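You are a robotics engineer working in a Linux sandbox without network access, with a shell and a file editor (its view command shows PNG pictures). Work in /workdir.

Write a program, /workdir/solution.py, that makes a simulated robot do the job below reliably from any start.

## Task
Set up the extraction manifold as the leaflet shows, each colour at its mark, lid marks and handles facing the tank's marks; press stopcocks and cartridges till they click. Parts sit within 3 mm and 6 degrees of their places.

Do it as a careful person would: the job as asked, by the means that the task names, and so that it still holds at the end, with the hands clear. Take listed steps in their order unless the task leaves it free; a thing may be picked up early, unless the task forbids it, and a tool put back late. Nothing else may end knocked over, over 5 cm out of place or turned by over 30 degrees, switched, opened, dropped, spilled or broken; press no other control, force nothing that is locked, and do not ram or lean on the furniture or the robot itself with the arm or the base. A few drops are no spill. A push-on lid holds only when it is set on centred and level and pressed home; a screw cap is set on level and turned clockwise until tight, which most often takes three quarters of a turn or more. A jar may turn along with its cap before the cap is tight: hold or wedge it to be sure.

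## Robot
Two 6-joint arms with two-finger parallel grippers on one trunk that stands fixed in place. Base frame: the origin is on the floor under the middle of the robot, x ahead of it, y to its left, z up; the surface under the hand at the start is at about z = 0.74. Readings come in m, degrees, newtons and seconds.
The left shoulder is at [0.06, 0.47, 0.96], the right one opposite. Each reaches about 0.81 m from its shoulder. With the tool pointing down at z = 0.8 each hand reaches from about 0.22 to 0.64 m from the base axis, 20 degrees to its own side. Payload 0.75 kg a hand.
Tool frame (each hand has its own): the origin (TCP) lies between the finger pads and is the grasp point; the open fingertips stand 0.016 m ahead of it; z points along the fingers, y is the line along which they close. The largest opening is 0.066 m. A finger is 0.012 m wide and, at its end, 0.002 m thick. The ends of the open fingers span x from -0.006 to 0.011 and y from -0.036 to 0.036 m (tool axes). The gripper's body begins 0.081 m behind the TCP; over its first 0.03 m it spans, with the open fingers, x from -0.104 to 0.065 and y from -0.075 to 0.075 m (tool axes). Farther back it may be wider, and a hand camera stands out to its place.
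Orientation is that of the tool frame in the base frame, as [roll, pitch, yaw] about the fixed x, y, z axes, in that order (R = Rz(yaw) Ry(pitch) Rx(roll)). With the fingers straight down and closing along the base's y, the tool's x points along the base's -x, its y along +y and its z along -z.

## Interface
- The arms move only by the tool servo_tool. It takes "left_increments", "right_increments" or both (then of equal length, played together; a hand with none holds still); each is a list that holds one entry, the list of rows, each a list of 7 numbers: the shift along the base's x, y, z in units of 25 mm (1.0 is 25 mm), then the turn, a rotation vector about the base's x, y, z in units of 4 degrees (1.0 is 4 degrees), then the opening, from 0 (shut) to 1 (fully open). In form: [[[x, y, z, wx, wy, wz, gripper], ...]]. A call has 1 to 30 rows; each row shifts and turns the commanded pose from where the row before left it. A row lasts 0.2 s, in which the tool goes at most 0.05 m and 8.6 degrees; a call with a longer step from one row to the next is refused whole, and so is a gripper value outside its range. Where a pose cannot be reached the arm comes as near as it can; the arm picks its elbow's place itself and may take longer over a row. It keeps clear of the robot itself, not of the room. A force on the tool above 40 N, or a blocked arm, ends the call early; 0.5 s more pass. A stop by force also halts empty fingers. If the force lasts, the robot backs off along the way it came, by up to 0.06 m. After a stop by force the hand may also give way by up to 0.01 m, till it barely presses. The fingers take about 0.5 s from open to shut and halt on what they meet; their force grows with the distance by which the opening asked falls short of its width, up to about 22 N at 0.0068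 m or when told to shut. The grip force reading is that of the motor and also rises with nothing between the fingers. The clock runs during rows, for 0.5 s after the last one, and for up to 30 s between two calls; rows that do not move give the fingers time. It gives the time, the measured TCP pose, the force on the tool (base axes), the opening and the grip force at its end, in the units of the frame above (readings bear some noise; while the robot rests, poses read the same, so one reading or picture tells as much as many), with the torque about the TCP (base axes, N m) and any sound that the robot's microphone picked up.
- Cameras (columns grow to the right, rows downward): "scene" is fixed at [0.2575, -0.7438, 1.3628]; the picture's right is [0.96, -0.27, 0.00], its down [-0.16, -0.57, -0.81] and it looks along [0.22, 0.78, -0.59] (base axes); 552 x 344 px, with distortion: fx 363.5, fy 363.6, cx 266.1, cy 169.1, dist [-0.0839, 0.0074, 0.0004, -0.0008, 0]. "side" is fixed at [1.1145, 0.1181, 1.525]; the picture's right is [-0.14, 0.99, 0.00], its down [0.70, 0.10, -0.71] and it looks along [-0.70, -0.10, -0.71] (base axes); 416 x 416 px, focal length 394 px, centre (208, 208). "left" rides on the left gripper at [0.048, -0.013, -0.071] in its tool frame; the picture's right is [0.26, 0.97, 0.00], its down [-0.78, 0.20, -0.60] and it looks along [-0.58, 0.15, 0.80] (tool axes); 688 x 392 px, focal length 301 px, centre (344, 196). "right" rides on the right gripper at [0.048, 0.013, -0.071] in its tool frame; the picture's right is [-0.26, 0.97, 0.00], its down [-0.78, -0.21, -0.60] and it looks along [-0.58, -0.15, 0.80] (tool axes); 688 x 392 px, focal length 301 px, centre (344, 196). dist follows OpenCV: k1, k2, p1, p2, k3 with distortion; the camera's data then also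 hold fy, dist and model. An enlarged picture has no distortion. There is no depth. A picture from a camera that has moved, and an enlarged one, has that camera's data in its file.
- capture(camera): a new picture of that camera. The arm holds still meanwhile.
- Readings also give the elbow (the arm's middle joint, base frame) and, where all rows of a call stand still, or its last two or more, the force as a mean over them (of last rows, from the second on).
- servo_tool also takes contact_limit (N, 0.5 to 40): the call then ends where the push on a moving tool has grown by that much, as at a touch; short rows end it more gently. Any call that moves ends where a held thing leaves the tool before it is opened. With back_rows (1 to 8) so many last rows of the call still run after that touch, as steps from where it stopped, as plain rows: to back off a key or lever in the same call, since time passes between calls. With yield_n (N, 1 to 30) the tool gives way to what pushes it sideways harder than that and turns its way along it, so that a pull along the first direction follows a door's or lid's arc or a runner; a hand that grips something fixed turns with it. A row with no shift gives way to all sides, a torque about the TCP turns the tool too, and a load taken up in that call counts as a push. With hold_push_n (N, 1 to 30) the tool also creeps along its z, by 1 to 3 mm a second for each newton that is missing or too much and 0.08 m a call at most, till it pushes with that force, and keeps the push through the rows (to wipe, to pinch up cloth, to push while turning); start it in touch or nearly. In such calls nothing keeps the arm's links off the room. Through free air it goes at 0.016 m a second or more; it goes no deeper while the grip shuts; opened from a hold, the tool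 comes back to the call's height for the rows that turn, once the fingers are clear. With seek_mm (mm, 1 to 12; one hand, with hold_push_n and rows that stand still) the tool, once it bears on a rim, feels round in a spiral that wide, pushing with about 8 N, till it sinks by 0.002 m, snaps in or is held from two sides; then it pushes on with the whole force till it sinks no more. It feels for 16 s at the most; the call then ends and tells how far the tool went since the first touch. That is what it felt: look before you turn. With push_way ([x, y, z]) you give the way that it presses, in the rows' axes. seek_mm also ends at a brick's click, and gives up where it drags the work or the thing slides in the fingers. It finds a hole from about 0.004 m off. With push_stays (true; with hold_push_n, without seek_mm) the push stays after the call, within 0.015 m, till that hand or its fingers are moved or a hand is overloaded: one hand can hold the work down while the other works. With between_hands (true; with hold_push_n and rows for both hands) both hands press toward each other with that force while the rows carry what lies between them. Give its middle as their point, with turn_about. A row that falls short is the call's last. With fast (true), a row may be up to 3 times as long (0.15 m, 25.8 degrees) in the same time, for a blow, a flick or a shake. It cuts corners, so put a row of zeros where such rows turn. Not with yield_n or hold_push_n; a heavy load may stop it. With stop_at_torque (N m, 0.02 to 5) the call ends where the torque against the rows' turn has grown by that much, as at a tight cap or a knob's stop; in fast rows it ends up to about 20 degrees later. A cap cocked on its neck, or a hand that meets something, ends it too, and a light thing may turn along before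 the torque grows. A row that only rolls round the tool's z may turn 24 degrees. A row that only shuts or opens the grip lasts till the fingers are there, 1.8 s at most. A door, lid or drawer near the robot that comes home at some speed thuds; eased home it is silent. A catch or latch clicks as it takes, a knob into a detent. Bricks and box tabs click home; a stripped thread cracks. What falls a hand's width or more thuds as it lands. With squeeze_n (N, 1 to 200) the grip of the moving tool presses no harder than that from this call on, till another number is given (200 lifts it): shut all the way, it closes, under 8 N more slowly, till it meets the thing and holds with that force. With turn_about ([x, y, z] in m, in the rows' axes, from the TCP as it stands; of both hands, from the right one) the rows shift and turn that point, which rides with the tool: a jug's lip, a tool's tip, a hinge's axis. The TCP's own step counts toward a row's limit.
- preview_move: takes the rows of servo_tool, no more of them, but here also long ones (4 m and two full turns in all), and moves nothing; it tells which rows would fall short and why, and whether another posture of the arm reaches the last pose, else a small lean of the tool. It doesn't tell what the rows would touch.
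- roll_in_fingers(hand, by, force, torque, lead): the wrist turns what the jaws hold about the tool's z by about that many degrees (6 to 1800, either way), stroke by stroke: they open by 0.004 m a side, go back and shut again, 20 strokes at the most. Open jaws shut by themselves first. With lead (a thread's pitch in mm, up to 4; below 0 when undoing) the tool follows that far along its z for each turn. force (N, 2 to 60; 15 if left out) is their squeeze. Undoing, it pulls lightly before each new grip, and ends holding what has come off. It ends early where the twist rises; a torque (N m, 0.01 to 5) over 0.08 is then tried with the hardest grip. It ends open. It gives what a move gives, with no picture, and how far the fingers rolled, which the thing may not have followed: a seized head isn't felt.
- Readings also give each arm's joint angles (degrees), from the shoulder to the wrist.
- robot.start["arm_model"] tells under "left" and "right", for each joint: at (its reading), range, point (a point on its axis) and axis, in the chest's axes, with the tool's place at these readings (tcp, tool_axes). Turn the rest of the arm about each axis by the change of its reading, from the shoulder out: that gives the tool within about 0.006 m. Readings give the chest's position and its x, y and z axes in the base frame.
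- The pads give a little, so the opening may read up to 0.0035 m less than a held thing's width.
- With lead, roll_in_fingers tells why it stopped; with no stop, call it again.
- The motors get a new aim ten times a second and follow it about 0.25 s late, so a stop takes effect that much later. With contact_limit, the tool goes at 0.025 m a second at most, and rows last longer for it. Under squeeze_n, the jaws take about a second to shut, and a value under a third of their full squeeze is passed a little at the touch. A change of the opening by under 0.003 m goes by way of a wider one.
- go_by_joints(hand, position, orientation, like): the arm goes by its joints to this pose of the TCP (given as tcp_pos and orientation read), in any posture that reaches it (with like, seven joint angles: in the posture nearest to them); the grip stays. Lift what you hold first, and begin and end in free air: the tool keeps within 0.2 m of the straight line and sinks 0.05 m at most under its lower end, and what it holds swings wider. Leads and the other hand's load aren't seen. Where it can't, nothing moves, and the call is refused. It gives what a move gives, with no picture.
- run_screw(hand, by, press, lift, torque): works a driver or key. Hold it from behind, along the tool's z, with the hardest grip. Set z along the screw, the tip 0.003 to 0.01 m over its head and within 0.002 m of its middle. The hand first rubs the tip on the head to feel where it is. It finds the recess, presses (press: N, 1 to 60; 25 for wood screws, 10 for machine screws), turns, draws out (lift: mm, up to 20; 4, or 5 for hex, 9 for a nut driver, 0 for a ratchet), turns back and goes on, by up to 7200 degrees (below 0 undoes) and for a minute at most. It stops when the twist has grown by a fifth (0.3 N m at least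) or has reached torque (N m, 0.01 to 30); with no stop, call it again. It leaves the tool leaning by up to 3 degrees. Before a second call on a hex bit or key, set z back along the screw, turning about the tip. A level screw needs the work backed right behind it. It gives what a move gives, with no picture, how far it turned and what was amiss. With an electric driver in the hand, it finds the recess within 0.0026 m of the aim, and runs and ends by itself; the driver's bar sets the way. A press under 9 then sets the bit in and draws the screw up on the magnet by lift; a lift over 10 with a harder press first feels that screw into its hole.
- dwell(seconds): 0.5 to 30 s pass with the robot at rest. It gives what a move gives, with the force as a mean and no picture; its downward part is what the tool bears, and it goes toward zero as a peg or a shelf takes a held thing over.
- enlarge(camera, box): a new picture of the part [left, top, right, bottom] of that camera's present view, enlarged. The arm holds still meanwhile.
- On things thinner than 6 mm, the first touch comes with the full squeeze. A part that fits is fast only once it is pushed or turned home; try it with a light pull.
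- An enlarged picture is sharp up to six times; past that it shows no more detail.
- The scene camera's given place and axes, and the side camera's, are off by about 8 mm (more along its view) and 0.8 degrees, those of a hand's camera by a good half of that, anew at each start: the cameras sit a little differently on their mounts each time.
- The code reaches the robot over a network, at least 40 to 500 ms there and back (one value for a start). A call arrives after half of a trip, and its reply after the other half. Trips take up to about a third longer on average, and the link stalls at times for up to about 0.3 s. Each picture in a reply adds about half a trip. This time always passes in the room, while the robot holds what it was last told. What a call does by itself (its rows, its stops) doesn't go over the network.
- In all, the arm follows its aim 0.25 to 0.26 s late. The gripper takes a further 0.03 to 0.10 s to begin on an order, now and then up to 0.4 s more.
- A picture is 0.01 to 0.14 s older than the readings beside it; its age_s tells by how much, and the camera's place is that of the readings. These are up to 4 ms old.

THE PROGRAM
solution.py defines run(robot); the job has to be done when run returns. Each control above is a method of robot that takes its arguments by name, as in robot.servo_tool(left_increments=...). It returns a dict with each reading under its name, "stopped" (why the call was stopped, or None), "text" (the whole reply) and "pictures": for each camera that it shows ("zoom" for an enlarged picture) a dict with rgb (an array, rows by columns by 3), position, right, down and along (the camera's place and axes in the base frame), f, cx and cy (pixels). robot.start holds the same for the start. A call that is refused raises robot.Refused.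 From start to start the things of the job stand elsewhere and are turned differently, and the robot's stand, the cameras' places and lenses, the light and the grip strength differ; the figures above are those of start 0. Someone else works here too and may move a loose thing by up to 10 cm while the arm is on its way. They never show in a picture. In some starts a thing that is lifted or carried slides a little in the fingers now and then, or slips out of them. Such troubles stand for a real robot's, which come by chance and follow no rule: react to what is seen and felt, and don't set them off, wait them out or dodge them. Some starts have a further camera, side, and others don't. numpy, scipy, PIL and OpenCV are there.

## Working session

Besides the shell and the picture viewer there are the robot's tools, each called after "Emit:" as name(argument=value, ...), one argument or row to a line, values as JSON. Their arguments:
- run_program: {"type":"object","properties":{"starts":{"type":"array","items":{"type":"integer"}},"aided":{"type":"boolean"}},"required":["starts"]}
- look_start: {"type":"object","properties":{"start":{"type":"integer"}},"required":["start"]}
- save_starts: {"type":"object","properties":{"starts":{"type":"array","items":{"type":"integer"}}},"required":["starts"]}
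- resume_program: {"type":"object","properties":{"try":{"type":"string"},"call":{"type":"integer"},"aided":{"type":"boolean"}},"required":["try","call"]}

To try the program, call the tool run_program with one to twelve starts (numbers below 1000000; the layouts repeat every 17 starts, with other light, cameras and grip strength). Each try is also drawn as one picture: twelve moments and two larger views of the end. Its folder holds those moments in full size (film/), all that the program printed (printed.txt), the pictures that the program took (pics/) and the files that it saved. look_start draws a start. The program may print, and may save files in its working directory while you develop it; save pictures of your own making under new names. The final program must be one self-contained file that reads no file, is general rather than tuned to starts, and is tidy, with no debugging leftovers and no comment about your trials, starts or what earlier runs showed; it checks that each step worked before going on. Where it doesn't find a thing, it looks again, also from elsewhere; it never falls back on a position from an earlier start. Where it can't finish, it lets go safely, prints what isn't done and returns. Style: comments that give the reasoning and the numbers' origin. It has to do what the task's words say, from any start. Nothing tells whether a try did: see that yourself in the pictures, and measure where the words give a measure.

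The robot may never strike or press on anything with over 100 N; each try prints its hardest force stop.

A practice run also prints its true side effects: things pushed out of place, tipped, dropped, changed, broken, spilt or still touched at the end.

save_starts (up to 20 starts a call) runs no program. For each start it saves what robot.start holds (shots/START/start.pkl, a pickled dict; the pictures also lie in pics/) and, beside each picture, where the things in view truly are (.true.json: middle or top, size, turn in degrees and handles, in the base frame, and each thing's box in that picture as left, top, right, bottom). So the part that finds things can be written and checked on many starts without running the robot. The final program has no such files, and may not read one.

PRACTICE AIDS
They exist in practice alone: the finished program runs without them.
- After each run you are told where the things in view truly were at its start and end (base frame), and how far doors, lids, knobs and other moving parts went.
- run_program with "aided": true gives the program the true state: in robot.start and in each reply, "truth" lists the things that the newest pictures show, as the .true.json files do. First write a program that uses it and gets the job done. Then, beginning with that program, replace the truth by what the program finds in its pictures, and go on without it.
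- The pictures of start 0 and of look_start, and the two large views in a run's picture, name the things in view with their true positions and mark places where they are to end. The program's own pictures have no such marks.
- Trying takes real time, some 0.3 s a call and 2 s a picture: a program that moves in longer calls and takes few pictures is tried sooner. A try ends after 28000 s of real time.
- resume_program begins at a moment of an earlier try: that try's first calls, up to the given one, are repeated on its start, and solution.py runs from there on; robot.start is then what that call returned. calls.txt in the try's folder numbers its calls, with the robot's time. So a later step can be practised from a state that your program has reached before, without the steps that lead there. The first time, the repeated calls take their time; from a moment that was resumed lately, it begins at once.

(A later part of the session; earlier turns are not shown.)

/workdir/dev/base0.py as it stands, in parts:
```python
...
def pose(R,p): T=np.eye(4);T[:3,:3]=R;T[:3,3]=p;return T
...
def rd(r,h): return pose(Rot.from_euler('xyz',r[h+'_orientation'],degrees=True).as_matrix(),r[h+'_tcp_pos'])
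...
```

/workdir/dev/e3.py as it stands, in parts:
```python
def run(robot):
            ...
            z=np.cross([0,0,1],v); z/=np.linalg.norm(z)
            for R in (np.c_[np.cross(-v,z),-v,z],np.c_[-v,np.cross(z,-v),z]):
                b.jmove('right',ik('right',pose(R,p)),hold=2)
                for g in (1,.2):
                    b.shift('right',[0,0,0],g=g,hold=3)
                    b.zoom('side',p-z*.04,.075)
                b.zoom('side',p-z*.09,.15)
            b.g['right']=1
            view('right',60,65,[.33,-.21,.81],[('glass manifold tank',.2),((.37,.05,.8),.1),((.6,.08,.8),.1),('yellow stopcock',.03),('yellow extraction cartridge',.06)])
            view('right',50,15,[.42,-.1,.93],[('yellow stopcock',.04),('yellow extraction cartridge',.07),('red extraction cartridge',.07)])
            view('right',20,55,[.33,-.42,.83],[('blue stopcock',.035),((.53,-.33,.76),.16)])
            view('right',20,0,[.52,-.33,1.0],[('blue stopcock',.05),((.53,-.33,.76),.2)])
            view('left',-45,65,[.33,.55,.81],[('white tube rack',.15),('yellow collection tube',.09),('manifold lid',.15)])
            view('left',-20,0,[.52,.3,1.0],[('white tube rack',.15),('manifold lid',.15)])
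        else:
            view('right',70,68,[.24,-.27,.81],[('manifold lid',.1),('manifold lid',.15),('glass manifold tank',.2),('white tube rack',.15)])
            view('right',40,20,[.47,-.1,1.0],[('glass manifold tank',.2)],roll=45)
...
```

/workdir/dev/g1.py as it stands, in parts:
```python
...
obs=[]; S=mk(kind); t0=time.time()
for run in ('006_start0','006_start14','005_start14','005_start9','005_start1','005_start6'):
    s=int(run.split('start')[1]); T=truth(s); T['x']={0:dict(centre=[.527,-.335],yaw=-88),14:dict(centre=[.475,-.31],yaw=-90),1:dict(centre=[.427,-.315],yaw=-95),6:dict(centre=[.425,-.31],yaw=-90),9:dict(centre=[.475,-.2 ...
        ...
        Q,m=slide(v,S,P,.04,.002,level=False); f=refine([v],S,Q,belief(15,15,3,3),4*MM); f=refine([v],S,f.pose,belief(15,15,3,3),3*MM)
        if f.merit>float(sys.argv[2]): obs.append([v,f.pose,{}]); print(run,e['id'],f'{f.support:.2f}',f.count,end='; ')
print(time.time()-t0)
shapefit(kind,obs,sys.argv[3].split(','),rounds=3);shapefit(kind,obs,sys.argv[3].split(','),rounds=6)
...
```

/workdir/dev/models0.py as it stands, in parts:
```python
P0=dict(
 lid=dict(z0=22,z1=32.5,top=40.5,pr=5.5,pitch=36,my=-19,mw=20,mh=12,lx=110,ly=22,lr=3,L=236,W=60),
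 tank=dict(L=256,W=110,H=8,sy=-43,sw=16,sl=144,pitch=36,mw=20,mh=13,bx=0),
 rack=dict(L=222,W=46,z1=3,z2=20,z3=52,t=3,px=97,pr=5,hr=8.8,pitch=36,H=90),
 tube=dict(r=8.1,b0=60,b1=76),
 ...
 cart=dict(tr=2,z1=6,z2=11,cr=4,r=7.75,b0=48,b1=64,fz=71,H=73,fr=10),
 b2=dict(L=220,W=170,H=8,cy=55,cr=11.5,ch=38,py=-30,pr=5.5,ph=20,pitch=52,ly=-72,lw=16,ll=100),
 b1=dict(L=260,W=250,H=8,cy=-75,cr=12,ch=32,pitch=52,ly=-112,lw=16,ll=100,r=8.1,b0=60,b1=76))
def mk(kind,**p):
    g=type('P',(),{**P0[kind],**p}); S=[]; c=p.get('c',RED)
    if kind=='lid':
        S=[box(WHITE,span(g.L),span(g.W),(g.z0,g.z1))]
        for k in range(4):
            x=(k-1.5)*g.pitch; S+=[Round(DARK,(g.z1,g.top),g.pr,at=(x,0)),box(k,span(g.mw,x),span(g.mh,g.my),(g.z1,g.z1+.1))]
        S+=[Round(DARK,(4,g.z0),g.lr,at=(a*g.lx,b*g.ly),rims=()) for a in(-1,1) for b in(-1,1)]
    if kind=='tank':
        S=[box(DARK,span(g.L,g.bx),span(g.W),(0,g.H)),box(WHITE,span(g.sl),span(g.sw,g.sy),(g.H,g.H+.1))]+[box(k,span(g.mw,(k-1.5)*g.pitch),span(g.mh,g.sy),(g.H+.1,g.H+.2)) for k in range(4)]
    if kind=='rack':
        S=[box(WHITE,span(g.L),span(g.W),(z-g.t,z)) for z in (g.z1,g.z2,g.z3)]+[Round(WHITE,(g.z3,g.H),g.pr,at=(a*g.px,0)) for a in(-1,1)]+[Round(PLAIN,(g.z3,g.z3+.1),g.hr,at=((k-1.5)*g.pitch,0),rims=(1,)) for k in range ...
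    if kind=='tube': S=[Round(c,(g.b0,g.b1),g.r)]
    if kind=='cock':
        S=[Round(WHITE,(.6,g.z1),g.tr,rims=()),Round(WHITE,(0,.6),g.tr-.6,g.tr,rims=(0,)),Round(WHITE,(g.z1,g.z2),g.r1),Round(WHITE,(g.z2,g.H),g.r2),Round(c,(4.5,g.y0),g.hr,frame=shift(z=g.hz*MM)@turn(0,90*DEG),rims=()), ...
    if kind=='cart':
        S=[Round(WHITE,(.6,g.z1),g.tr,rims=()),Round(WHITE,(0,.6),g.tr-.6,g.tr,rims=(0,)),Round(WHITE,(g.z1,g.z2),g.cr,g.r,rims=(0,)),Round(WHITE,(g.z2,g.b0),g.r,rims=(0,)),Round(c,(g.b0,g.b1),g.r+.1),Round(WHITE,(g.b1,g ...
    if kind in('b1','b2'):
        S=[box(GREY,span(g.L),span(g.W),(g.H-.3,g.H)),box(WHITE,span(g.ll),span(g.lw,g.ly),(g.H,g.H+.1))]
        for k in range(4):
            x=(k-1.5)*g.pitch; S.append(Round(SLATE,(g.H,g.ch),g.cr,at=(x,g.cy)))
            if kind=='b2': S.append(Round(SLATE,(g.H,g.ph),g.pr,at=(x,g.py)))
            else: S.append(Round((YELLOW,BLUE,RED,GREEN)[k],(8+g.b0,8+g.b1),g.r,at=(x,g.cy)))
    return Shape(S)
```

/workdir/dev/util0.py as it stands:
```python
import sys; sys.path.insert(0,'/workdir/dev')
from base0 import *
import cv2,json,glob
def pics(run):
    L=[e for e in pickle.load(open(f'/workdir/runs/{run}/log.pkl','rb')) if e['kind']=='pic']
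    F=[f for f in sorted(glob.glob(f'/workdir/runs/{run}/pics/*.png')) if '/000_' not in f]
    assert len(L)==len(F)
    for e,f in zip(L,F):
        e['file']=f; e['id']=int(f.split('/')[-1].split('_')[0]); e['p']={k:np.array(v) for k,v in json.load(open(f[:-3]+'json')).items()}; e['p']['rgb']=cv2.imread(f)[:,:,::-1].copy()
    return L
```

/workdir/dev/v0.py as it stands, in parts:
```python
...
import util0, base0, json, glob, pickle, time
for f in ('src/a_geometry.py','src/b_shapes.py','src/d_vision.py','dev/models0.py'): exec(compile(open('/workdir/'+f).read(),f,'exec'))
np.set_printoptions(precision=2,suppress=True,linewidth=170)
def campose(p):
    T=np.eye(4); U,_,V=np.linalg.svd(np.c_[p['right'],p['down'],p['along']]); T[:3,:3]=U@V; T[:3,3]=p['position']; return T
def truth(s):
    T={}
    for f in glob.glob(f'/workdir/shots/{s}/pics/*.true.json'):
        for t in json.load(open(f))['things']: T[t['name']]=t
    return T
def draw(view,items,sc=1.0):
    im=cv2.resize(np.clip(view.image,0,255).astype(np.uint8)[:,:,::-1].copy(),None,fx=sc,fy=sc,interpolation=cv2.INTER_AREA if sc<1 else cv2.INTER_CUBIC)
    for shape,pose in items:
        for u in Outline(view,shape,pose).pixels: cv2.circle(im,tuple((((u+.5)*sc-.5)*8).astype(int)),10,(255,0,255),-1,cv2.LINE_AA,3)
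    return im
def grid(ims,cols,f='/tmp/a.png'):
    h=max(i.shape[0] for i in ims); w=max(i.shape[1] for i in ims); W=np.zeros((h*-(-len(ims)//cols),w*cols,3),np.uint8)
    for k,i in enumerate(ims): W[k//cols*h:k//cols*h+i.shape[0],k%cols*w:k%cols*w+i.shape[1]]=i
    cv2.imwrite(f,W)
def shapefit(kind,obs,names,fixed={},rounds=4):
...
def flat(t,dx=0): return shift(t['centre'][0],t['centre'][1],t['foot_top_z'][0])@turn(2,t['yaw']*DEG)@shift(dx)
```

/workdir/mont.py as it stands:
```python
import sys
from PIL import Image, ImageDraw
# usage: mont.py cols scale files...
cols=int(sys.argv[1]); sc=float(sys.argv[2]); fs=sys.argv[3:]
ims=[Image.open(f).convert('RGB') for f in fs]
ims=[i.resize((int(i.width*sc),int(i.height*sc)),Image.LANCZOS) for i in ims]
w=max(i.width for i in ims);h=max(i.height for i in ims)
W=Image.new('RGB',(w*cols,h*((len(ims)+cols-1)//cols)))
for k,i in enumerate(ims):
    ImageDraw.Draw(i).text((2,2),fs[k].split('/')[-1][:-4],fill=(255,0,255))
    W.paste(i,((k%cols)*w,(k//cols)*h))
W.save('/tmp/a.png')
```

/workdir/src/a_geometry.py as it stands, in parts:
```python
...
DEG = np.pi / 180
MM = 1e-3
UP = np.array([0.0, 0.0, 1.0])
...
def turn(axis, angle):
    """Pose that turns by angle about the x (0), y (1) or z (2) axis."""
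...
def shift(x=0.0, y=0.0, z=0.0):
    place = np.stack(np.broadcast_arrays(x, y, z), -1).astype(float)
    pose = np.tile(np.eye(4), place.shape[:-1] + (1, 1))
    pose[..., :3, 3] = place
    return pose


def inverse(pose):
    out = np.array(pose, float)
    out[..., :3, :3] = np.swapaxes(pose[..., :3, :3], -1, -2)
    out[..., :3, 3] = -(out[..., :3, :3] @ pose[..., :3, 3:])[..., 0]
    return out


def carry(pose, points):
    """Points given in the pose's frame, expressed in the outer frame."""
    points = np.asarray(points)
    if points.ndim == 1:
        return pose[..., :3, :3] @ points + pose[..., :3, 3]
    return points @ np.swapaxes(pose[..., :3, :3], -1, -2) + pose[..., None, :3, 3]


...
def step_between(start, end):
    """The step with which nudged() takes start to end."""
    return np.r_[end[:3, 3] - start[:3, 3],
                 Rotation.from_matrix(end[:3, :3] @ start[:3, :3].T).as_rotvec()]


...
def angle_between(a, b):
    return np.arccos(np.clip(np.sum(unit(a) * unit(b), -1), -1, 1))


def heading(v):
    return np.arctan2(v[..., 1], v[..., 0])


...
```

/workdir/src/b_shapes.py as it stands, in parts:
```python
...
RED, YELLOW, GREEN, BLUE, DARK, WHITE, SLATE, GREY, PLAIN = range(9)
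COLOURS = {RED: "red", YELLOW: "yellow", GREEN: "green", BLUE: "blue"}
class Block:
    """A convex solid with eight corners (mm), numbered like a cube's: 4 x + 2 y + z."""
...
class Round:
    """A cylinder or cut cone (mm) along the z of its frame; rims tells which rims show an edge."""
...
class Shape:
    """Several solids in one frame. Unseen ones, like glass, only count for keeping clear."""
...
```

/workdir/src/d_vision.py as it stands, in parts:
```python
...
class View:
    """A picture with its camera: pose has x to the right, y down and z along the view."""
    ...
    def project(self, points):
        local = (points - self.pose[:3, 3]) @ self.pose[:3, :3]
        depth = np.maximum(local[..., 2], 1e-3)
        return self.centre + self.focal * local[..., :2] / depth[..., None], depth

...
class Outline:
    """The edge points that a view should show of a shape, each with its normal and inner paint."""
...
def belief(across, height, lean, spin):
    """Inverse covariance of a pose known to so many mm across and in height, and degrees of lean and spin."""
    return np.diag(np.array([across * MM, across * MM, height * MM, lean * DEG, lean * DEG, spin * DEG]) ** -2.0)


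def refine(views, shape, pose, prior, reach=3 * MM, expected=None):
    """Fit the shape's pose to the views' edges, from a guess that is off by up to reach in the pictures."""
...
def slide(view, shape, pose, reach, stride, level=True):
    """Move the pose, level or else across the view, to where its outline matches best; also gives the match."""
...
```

View /tmp/a.png

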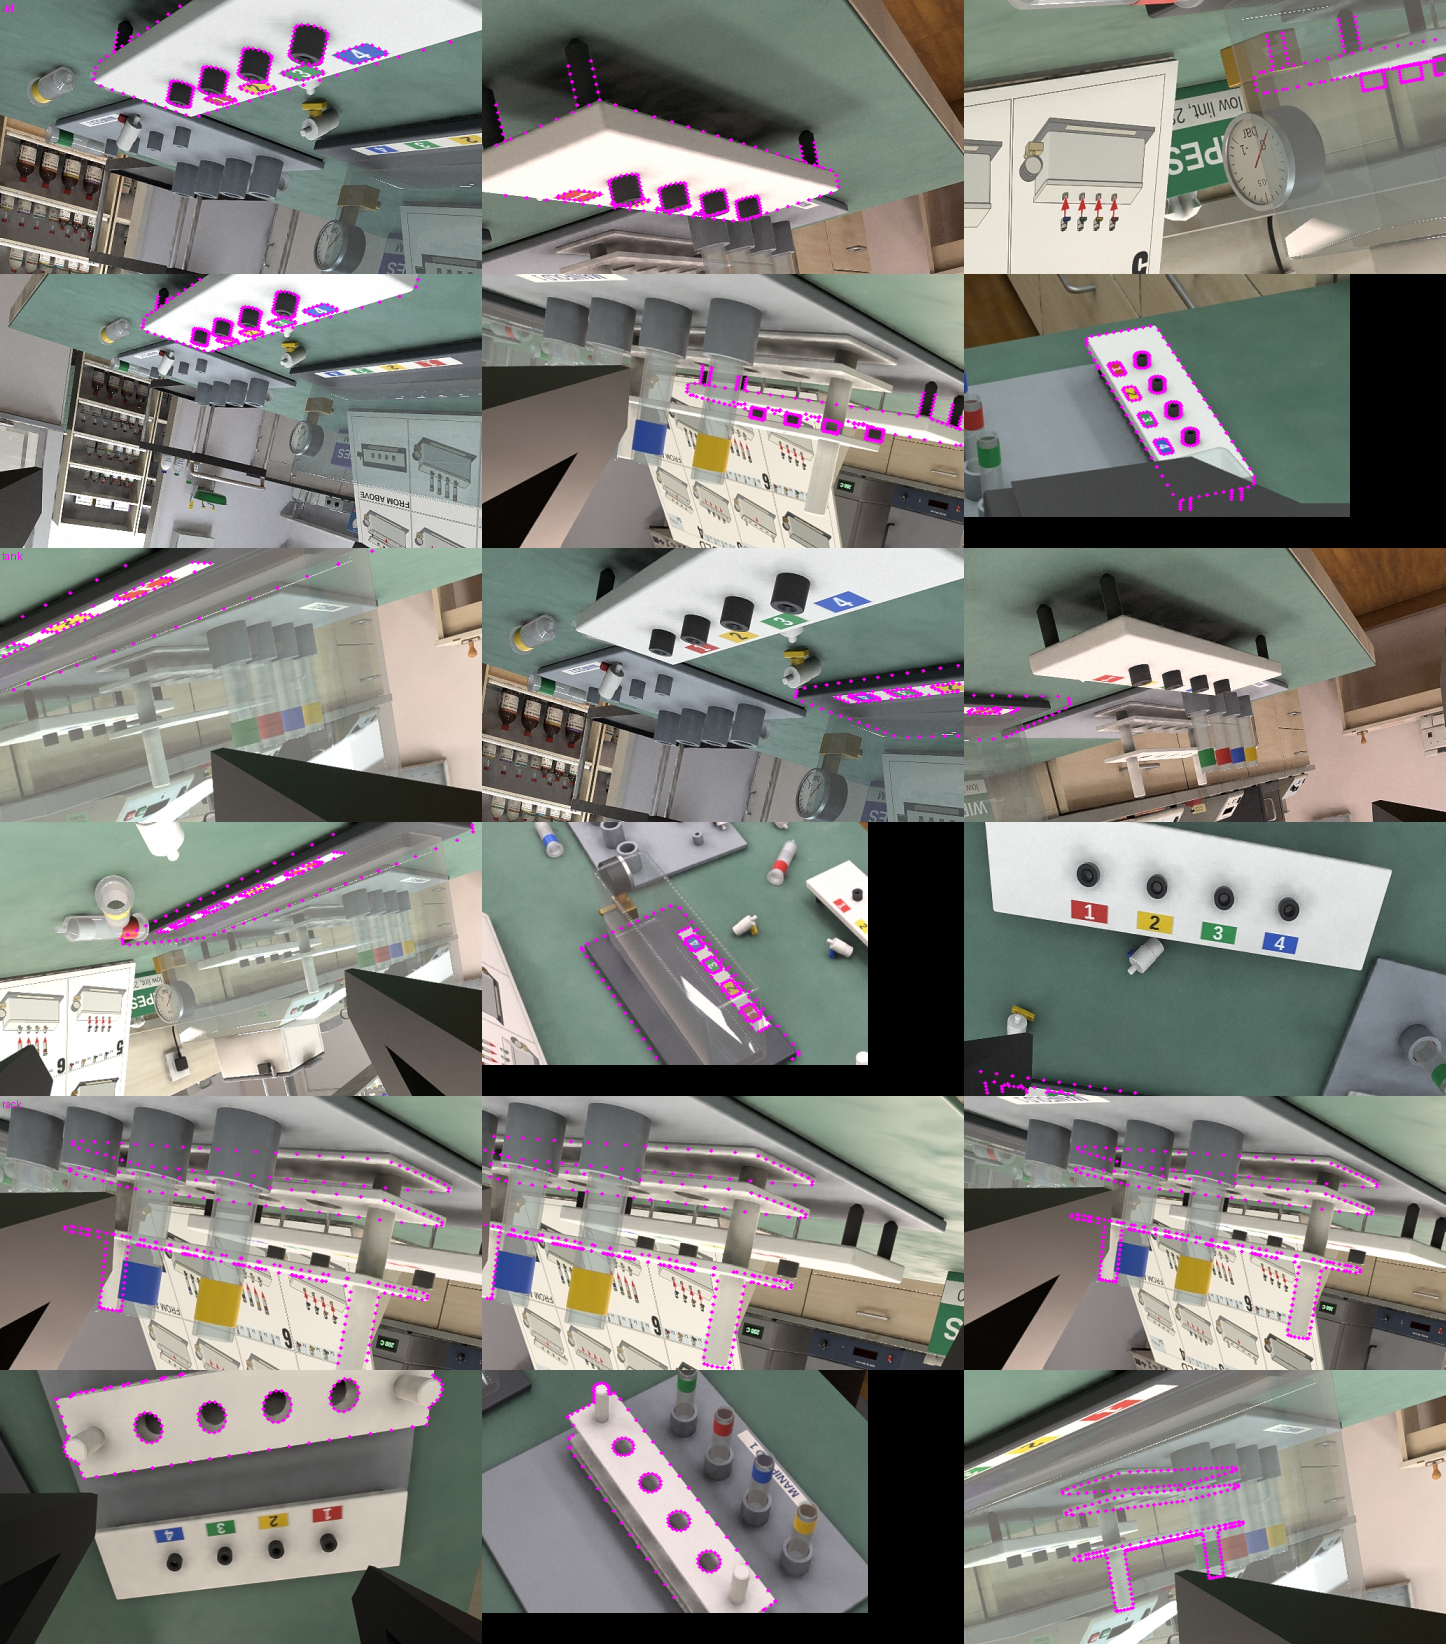

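```bash
cd /workdir/dev && rm /tmp/a.png; python3 - <<'E'
s=open('models0.py').read()
s=s.replace("z0=22,z1=32.5,top=40.5,pr=5.5,pitch=36,my=-19,mw=20,mh=12,lx=110,ly=22,lr=3,","z0=22.8,z1=32.8,top=40.8,pr=5.75,pitch=40,my=-21,mw=21,mh=10,lx=108.5,ly=20,lr=3.75,")
s=s.replace("L=256,W=110,H=8,sy=-43,sw=16,sl=144,pitch=36,mw=20,mh=13","L=256,W=110,H=8,sy=-43,sw=17,sl=170,pitch=40,mw=22,mh=13")
s=s.replace("z2=20,z3=52,t=3,px=97,pr=5,hr=8.8,pitch=36","z2=18,z3=50,t=3,px=94,pr=6,hr=8.5,pitch=40")
open('models0.py','w').write(s)
s=open('g1.py').read().replace("; print(run,e['id'],f'{f.support:.2f}',f.count,end='; ')","").replace("obs[:6]","[o for o in obs if o[0].pose[2,2]<-.5 and len(Outline(o[0],S,o[1]).points)>120][:3]").replace("print(time.time()-t0)","print(len(obs))")
open('g1.py','w').write(s)
E
python3 g1.py tank .4 L,H,sy,sw,sl,mw,mh,bx,W & python3 g1.py b1 .3 cy,cr,ch,ly,lw,ll,r,b0,b1; python3 g1.py b2 .25 cy,cr,ch,py,pr,ph,pitch,ly,lw,ll; wait
cat > g2.py <<'E'
from v0 import *
ims=[]
for kind,L in (('cock',[('006_start0',29,'yellow'),('006_start0',51,'blue'),('006_start14',30,'red'),('006_start14',11,'yellow'),('006_start14',48,'yellow'),('003_start0',1,'yellow'),('003_start0',6,'yellow')]),('cart',[('006_start0',39,'yellow'),('006_start0',40,'red'),('006_start0',30,'red'),('003_start0',4,'yellow'),('003_start0',5,'blue')])):
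    obs=[]
    for run,i,c in L:
        f=f'/workdir/runs/{run}/pics/{i:03d}_zoom'; p=json.load(open(f+'.json')); p['rgb']=cv2.imread(f+'.png')[:,:,::-1]
        v=View(p,campose(p)); t=truth(int(run.split('start')[1]))[c+(' stopcock' if kind=='cock' else ' extraction cartridge')]
        ex=dict(c=list(COLOURS.values()).index(c)); S=mk(kind,**ex); R=[]
        for yaw in range(0,360,15):
            P=shift(*t['centre'])@turn(2,yaw*DEG)@turn(0,t['tilt']*DEG)@shift(*-S.middle)
            R.append((*slide(v,S,P,.035,.0012,level=False),yaw))
        F=[]
        for P,m,yaw in sorted(R,key=lambda r:-r[1])[:5]:
            f=refine([v],S,P,belief(20,20,8,10),3*MM); f=refine([v],S,f.pose,belief(20,20,8,10),3*MM); F.append(f)
        f=max(F,key=lambda f:f.merit); print(run,i,round(f.support,2),t['yaw'],heading(f.pose[:3,0])/DEG,angle_between(f.pose[:3,2],UP)/DEG); obs.append([v,f.pose,ex])
    names='tr,z1,z2,r1,r2,hz,hr,y0,y1,bl,bt' if kind=='cock' else 'tr,z1,z2,cr,r,b0,b1,fz,fr'
    for k in range(2): shapefit(kind,obs,names.split(','),rounds=6)
    ims+=[draw(v,[(mk(kind,**ex),T)],.7) for v,T,ex in (obs[:3] if kind=='cock' else obs[:2]+obs[-1:])]
grid(ims,3,'/tmp/s.png')
E
python3 g2.py; cd ..; python3 mont.py 1 1 /tmp/tank.png /tmp/b1.png /tmp/b2.png; python3 -c "
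import cv2,numpy as np
a=cv2.imread('/tmp/a.png');b=cv2.imread('/tmp/s.png');w=min(a.shape[1],b.shape[1]);cv2.imwrite('/tmp/a.png',np.vstack([a[:,:w],b[:,:w]]))"
```

```text
88
tank L=255.32(0.20) H=7.31(0.08) sy=-42.76(0.07) sw=16.86(0.05) sl=170.36(0.13) mw=22.01(0.05) mh=12.65(0.04) bx=0.17(0.09) W=110.18(0.14)
tank L=255.14(0.20) H=7.18(0.07) sy=-42.69(0.07) sw=16.83(0.05) sl=170.31(0.13) mw=22.01(0.04) mh=12.64(0.04) bx=0.17(0.09) W=110.09(0.14)
81
b1 cy=-75.32(0.05) cr=11.97(0.02) ch=28.69(0.07) ly=-116.74(0.07) lw=12.66(0.10) ll=90.50(0.19) r=7.96(0.02) b0=60.32(0.07) b1=75.82(0.12)
b1 cy=-75.35(0.05) cr=11.99(0.01) ch=28.30(0.07) ly=-116.65(0.06) lw=12.47(0.09) ll=90.47(0.17) r=7.99(0.01) b0=60.26(0.06) b1=76.09(0.08)
41
b2 cy=50.38(0.08) cr=12.05(0.02) ch=34.73(0.09) py=-34.73(0.07) pr=6.09(0.02) ph=18.25(0.08) pitch=52.05(0.04) ly=-77.27(0.09) lw=14.61(0.12) ll=90.60(0.32)
b2 cy=50.29(0.07) cr=12.08(0.02) ch=34.44(0.08) py=-34.86(0.07) pr=6.13(0.02) ph=17.83(0.07) pitch=52.11(0.03) ly=-77.35(0.08) lw=14.58(0.12) ll=90.61(0.23)
006_start0 29 0.74 -25.0 -27.22740582222833 113.07570945865926
006_start0 51 0.52 57.0 58.218059462539074 122.45050735632284
006_start14 30 0.74 -3.0 -12.300375478291286 39.10031696206741
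006_start14 11 0.7 76.0 66.75954439464294 127.33252950170147
006_start14 48 0.65 76.0 79.87352724948772 125.15466935667916
003_start0 1 0.71 -25.0 -29.3478180886536 119.31326426735843
003_start0 6 0.61 -25.0 -24.144012911105317 115.42575406022621
cock tr=2.15(0.04) z1=7.29(0.07) z2=20.93(0.16) r1=6.52(0.03) r2=6.04(0.03) hz=14.05(0.07) hr=3.99(0.05) y0=10.13(0.08) y1=13.83(0.08) bl=15.58(0.14) bt=5.17(0.13)
cock tr=2.15(0.04) z1=7.29(0.07) z2=21.23(0.16) r1=6.52(0.03) r2=6.04(0.03) hz=14.06(0.07) hr=3.99(0.05) y0=10.14(0.08) y1=13.84(0.08) bl=15.59(0.14) bt=5.18(0.13)
006_start0 39 0.82 -47.0 -46.11297528198793 87.3599200437991
006_start0 40 0.81 -178.0 -179.2308888316047 91.82603719547438
006_start0 30 0.63 -178.0 -177.4433933455923 88.29598142039481
003_start0 4 0.79 -47.0 -46.743303995600925 87.56049687363902
003_start0 5 0.62 -179.0 179.10819836903397 90.83379076239261
cart tr=2.10(0.03) z1=6.96(0.09) z2=10.99(0.06) cr=4.03(0.11) r=8.01(0.02) b0=49.04(0.06) b1=65.06(0.07) fz=71.23(0.10) fr=10.02(0.05)
cart tr=2.10(0.03) z1=6.96(0.09) z2=10.99(0.06) cr=4.03(0.11) r=8.01(0.02) b0=49.05(0.06) b1=65.07(0.07) fz=71.24(0.10) fr=10.02(0.05)
```

View /tmp/a.png

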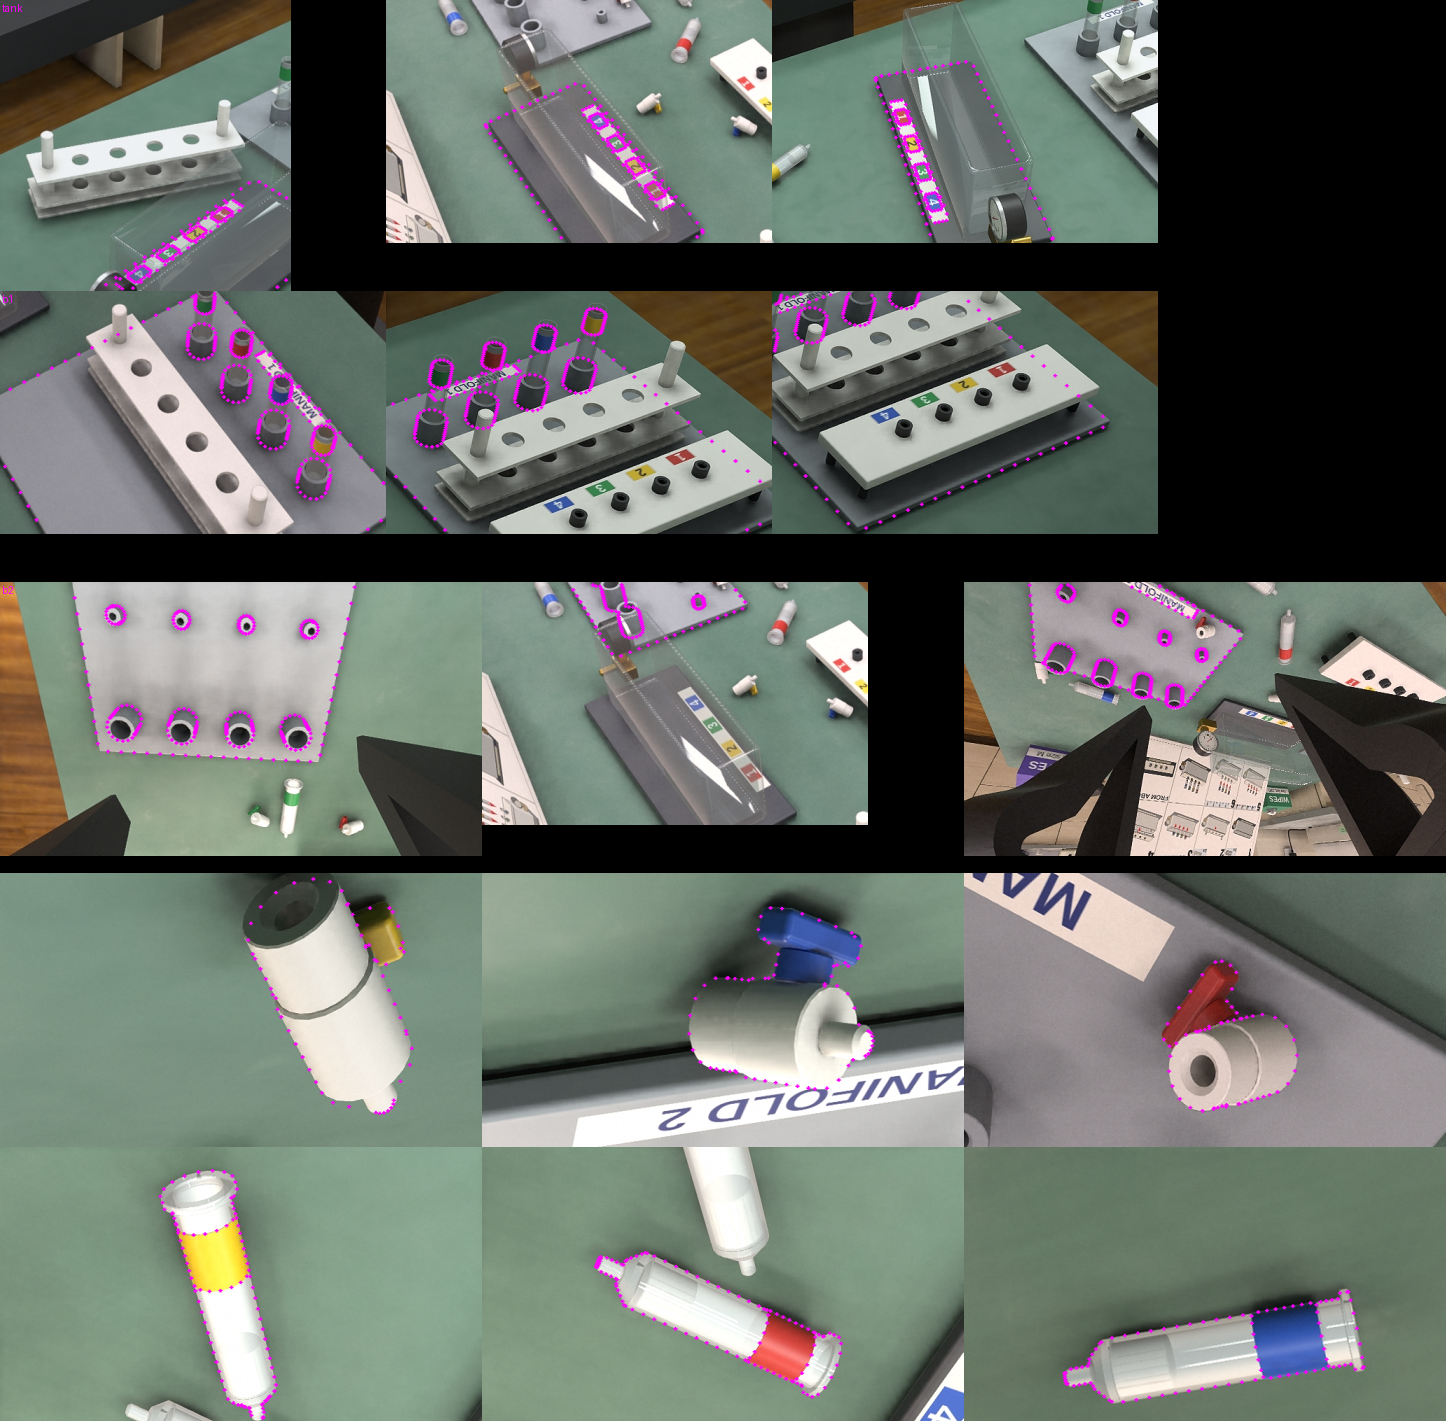

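```bash
cd /workdir/dev && rm /tmp/a.png; python3 - <<'E'
s=open('models0.py').read()
s=s.replace("P0=dict(","P0=dict(fing=dict(w=5.3,t=1.3,xa=-22,xb=14,yi=4,yo=20.5,xc=14,gap=0),")
s=s.replace("    return Shape(S)","""    if kind=='fing':
        for s in(-1,1):
            o=p['open']/2+g.gap
            S.append(Block(DARK,[(g.xa,s*(o+g.yi),-45),(-g.w,s*o,0),(g.xa,s*(o+g.yo),-45),(-g.w,s*(o+g.t),0),(g.xb,s*(o+g.yi),-45),(g.w,s*o,0),(g.xb,s*(o+g.yo),-45),(g.w,s*(o+g.t),0)]))
    return Shape(S)""")
s=s.replace("H=8,sy=-43,sw=17,sl=170,pitch=40,mw=22,mh=13","H=8,sy=-42.7,sw=17,sl=170,pitch=40,mw=22,mh=12.7").replace("cy=55,cr=11.5,ch=38,py=-30,pr=5.5,ph=20,pitch=52,ly=-72,lw=16,ll=100","cy=50,cr=12,ch=35,py=-35,pr=6,ph=18,pitch=52,ly=-77,lw=14,ll=90").replace("ch=32,pitch=52,ly=-112,lw=16,ll=100","ch=29,pitch=52,ly=-117,lw=14,ll=90")
open('models0.py','w').write(s)
E
cat > g3.py <<'E'
from v0 import *
obs=[];E={'left':[],'right':[]}
for s in range(17):
    d=pickle.load(open(f'/workdir/shots/{s}/start.pkl','rb'))
    for h in E:
        p=d['pictures'][h]; v=View(p,inverse(base0.rd(d,h))@campose(p)); ex=dict(open=d[h+'_gripper_width']*1e3); S=mk('fing',**ex)
        P,m=slide(v,S,shift(z=.012),.012,.0007,False); f=refine([v],S,P,belief(5,5,.5,.5),3*MM); obs.append([v,f.pose,ex])
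n=len(obs)
for run in('005_start6','005_start14'):
  for e in util0.pics(run):
    h=e['cam']
    if h in E:
        p=e['p'];d=e['state']; v=View(p,inverse(base0.rd(d,h))@campose(p)); ex=dict(open=d[h+'_gripper_width']*1e3); S=mk('fing',**ex)
        P,m=slide(v,S,shift(z=.012),.012,.0007,False); f=refine([v],S,P,belief(5,5,.5,.5),3*MM); obs.append([v,f.pose,ex])
for k in range(2): shapefit('fing',obs,'w,t,xa,xb,yi,yo,gap'.split(','),rounds=6)
A=np.array([step_between(np.eye(4),o[1])/[MM,MM,MM,DEG,DEG,DEG] for o in obs])
for k in(0,1): print(A[k:n:2].mean(0),A[k:n:2].std(0))
print(np.c_[A[n:n+9],[o[2]['open'] for o in obs[n:n+9]]])
ims=[draw(v,[(mk('fing',**ex),T)],.9) for v,T,ex in (obs[1],obs[n+2])]
for run,i in (('005_start14',9),('005_start1',13),('006_start14',11),('006_start0',25)):
    e=[e for e in util0.pics(run) if e['id']==i][0]; v=View(e['p'],campose(e['p'])); S=mk('tank'); P=flat(truth(int(run.split('start')[1]))['glass manifold tank'],-.016)
    Q,m=slide(v,S,P,.04,.002,level=False); f=refine([v],S,Q,belief(15,15,3,3),4*MM); f=refine([v],S,f.pose,belief(15,15,3,3),3*MM)
    im=draw(v,[(S,f.pose),(Shape([Round(DARK,(-9,9),20,frame=shift(.14,0,.085)@turn(0,90*DEG))]),f.pose)],.9)
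    for X in itertools.product((-.118,.118),(-.03,.03),(.008,.1,.11)): cv2.circle(im,tuple((v.project(carry(f.pose,X))[0]*.9).astype(int)),2,(0,0,255) if X[2]!=.1 else (255,255,0),-1)
    ims.append(im)
grid(ims,2)
E
python3 g3.py
```

```text
fing w=4.65(0.06) t=2.21(0.30) xa=-18.85(0.16) xb=15.23(0.18) yi=3.85(0.05) yo=19.61(0.08) gap=-1.09(0.03)
fing w=4.68(0.06) t=2.11(0.30) xa=-16.22(0.18) xb=17.77(0.20) yi=3.70(0.05) yo=19.40(0.08) gap=-1.14(0.03)
[ 4.68 -1.71 12.97 -0.25  3.7  -0.39] [4.22 1.48 2.65 0.37 0.39 0.63]
[ 4.64  0.82 10.19  0.2   3.64  0.12] [3.24 3.18 2.4  0.43 0.28 0.73]
[[  4.86   2.35  13.44   1.37   3.75   4.2   66.  ]
 [  9.82   0.73   7.2   -6.64   2.87 -19.37   0.  ]
 [  5.29   1.75  14.33   0.31   3.23   0.94  33.  ]
 [  6.06  -0.68  12.81  -0.54   3.74  -1.02  66.  ]
 [  7.66   1.78   9.9   -5.44   2.87 -15.4    0.  ]
 [  6.45   1.55  14.48   0.04   3.25   0.64  33.  ]
 [  3.17   1.16  18.67  -0.14   3.5    0.34  66.  ]
 [ 12.38  -1.17  -0.59  -2.75   5.69 -24.63   0.  ]
 [  5.24   1.67  15.14  -0.13   3.4    0.51  33.  ]]
```

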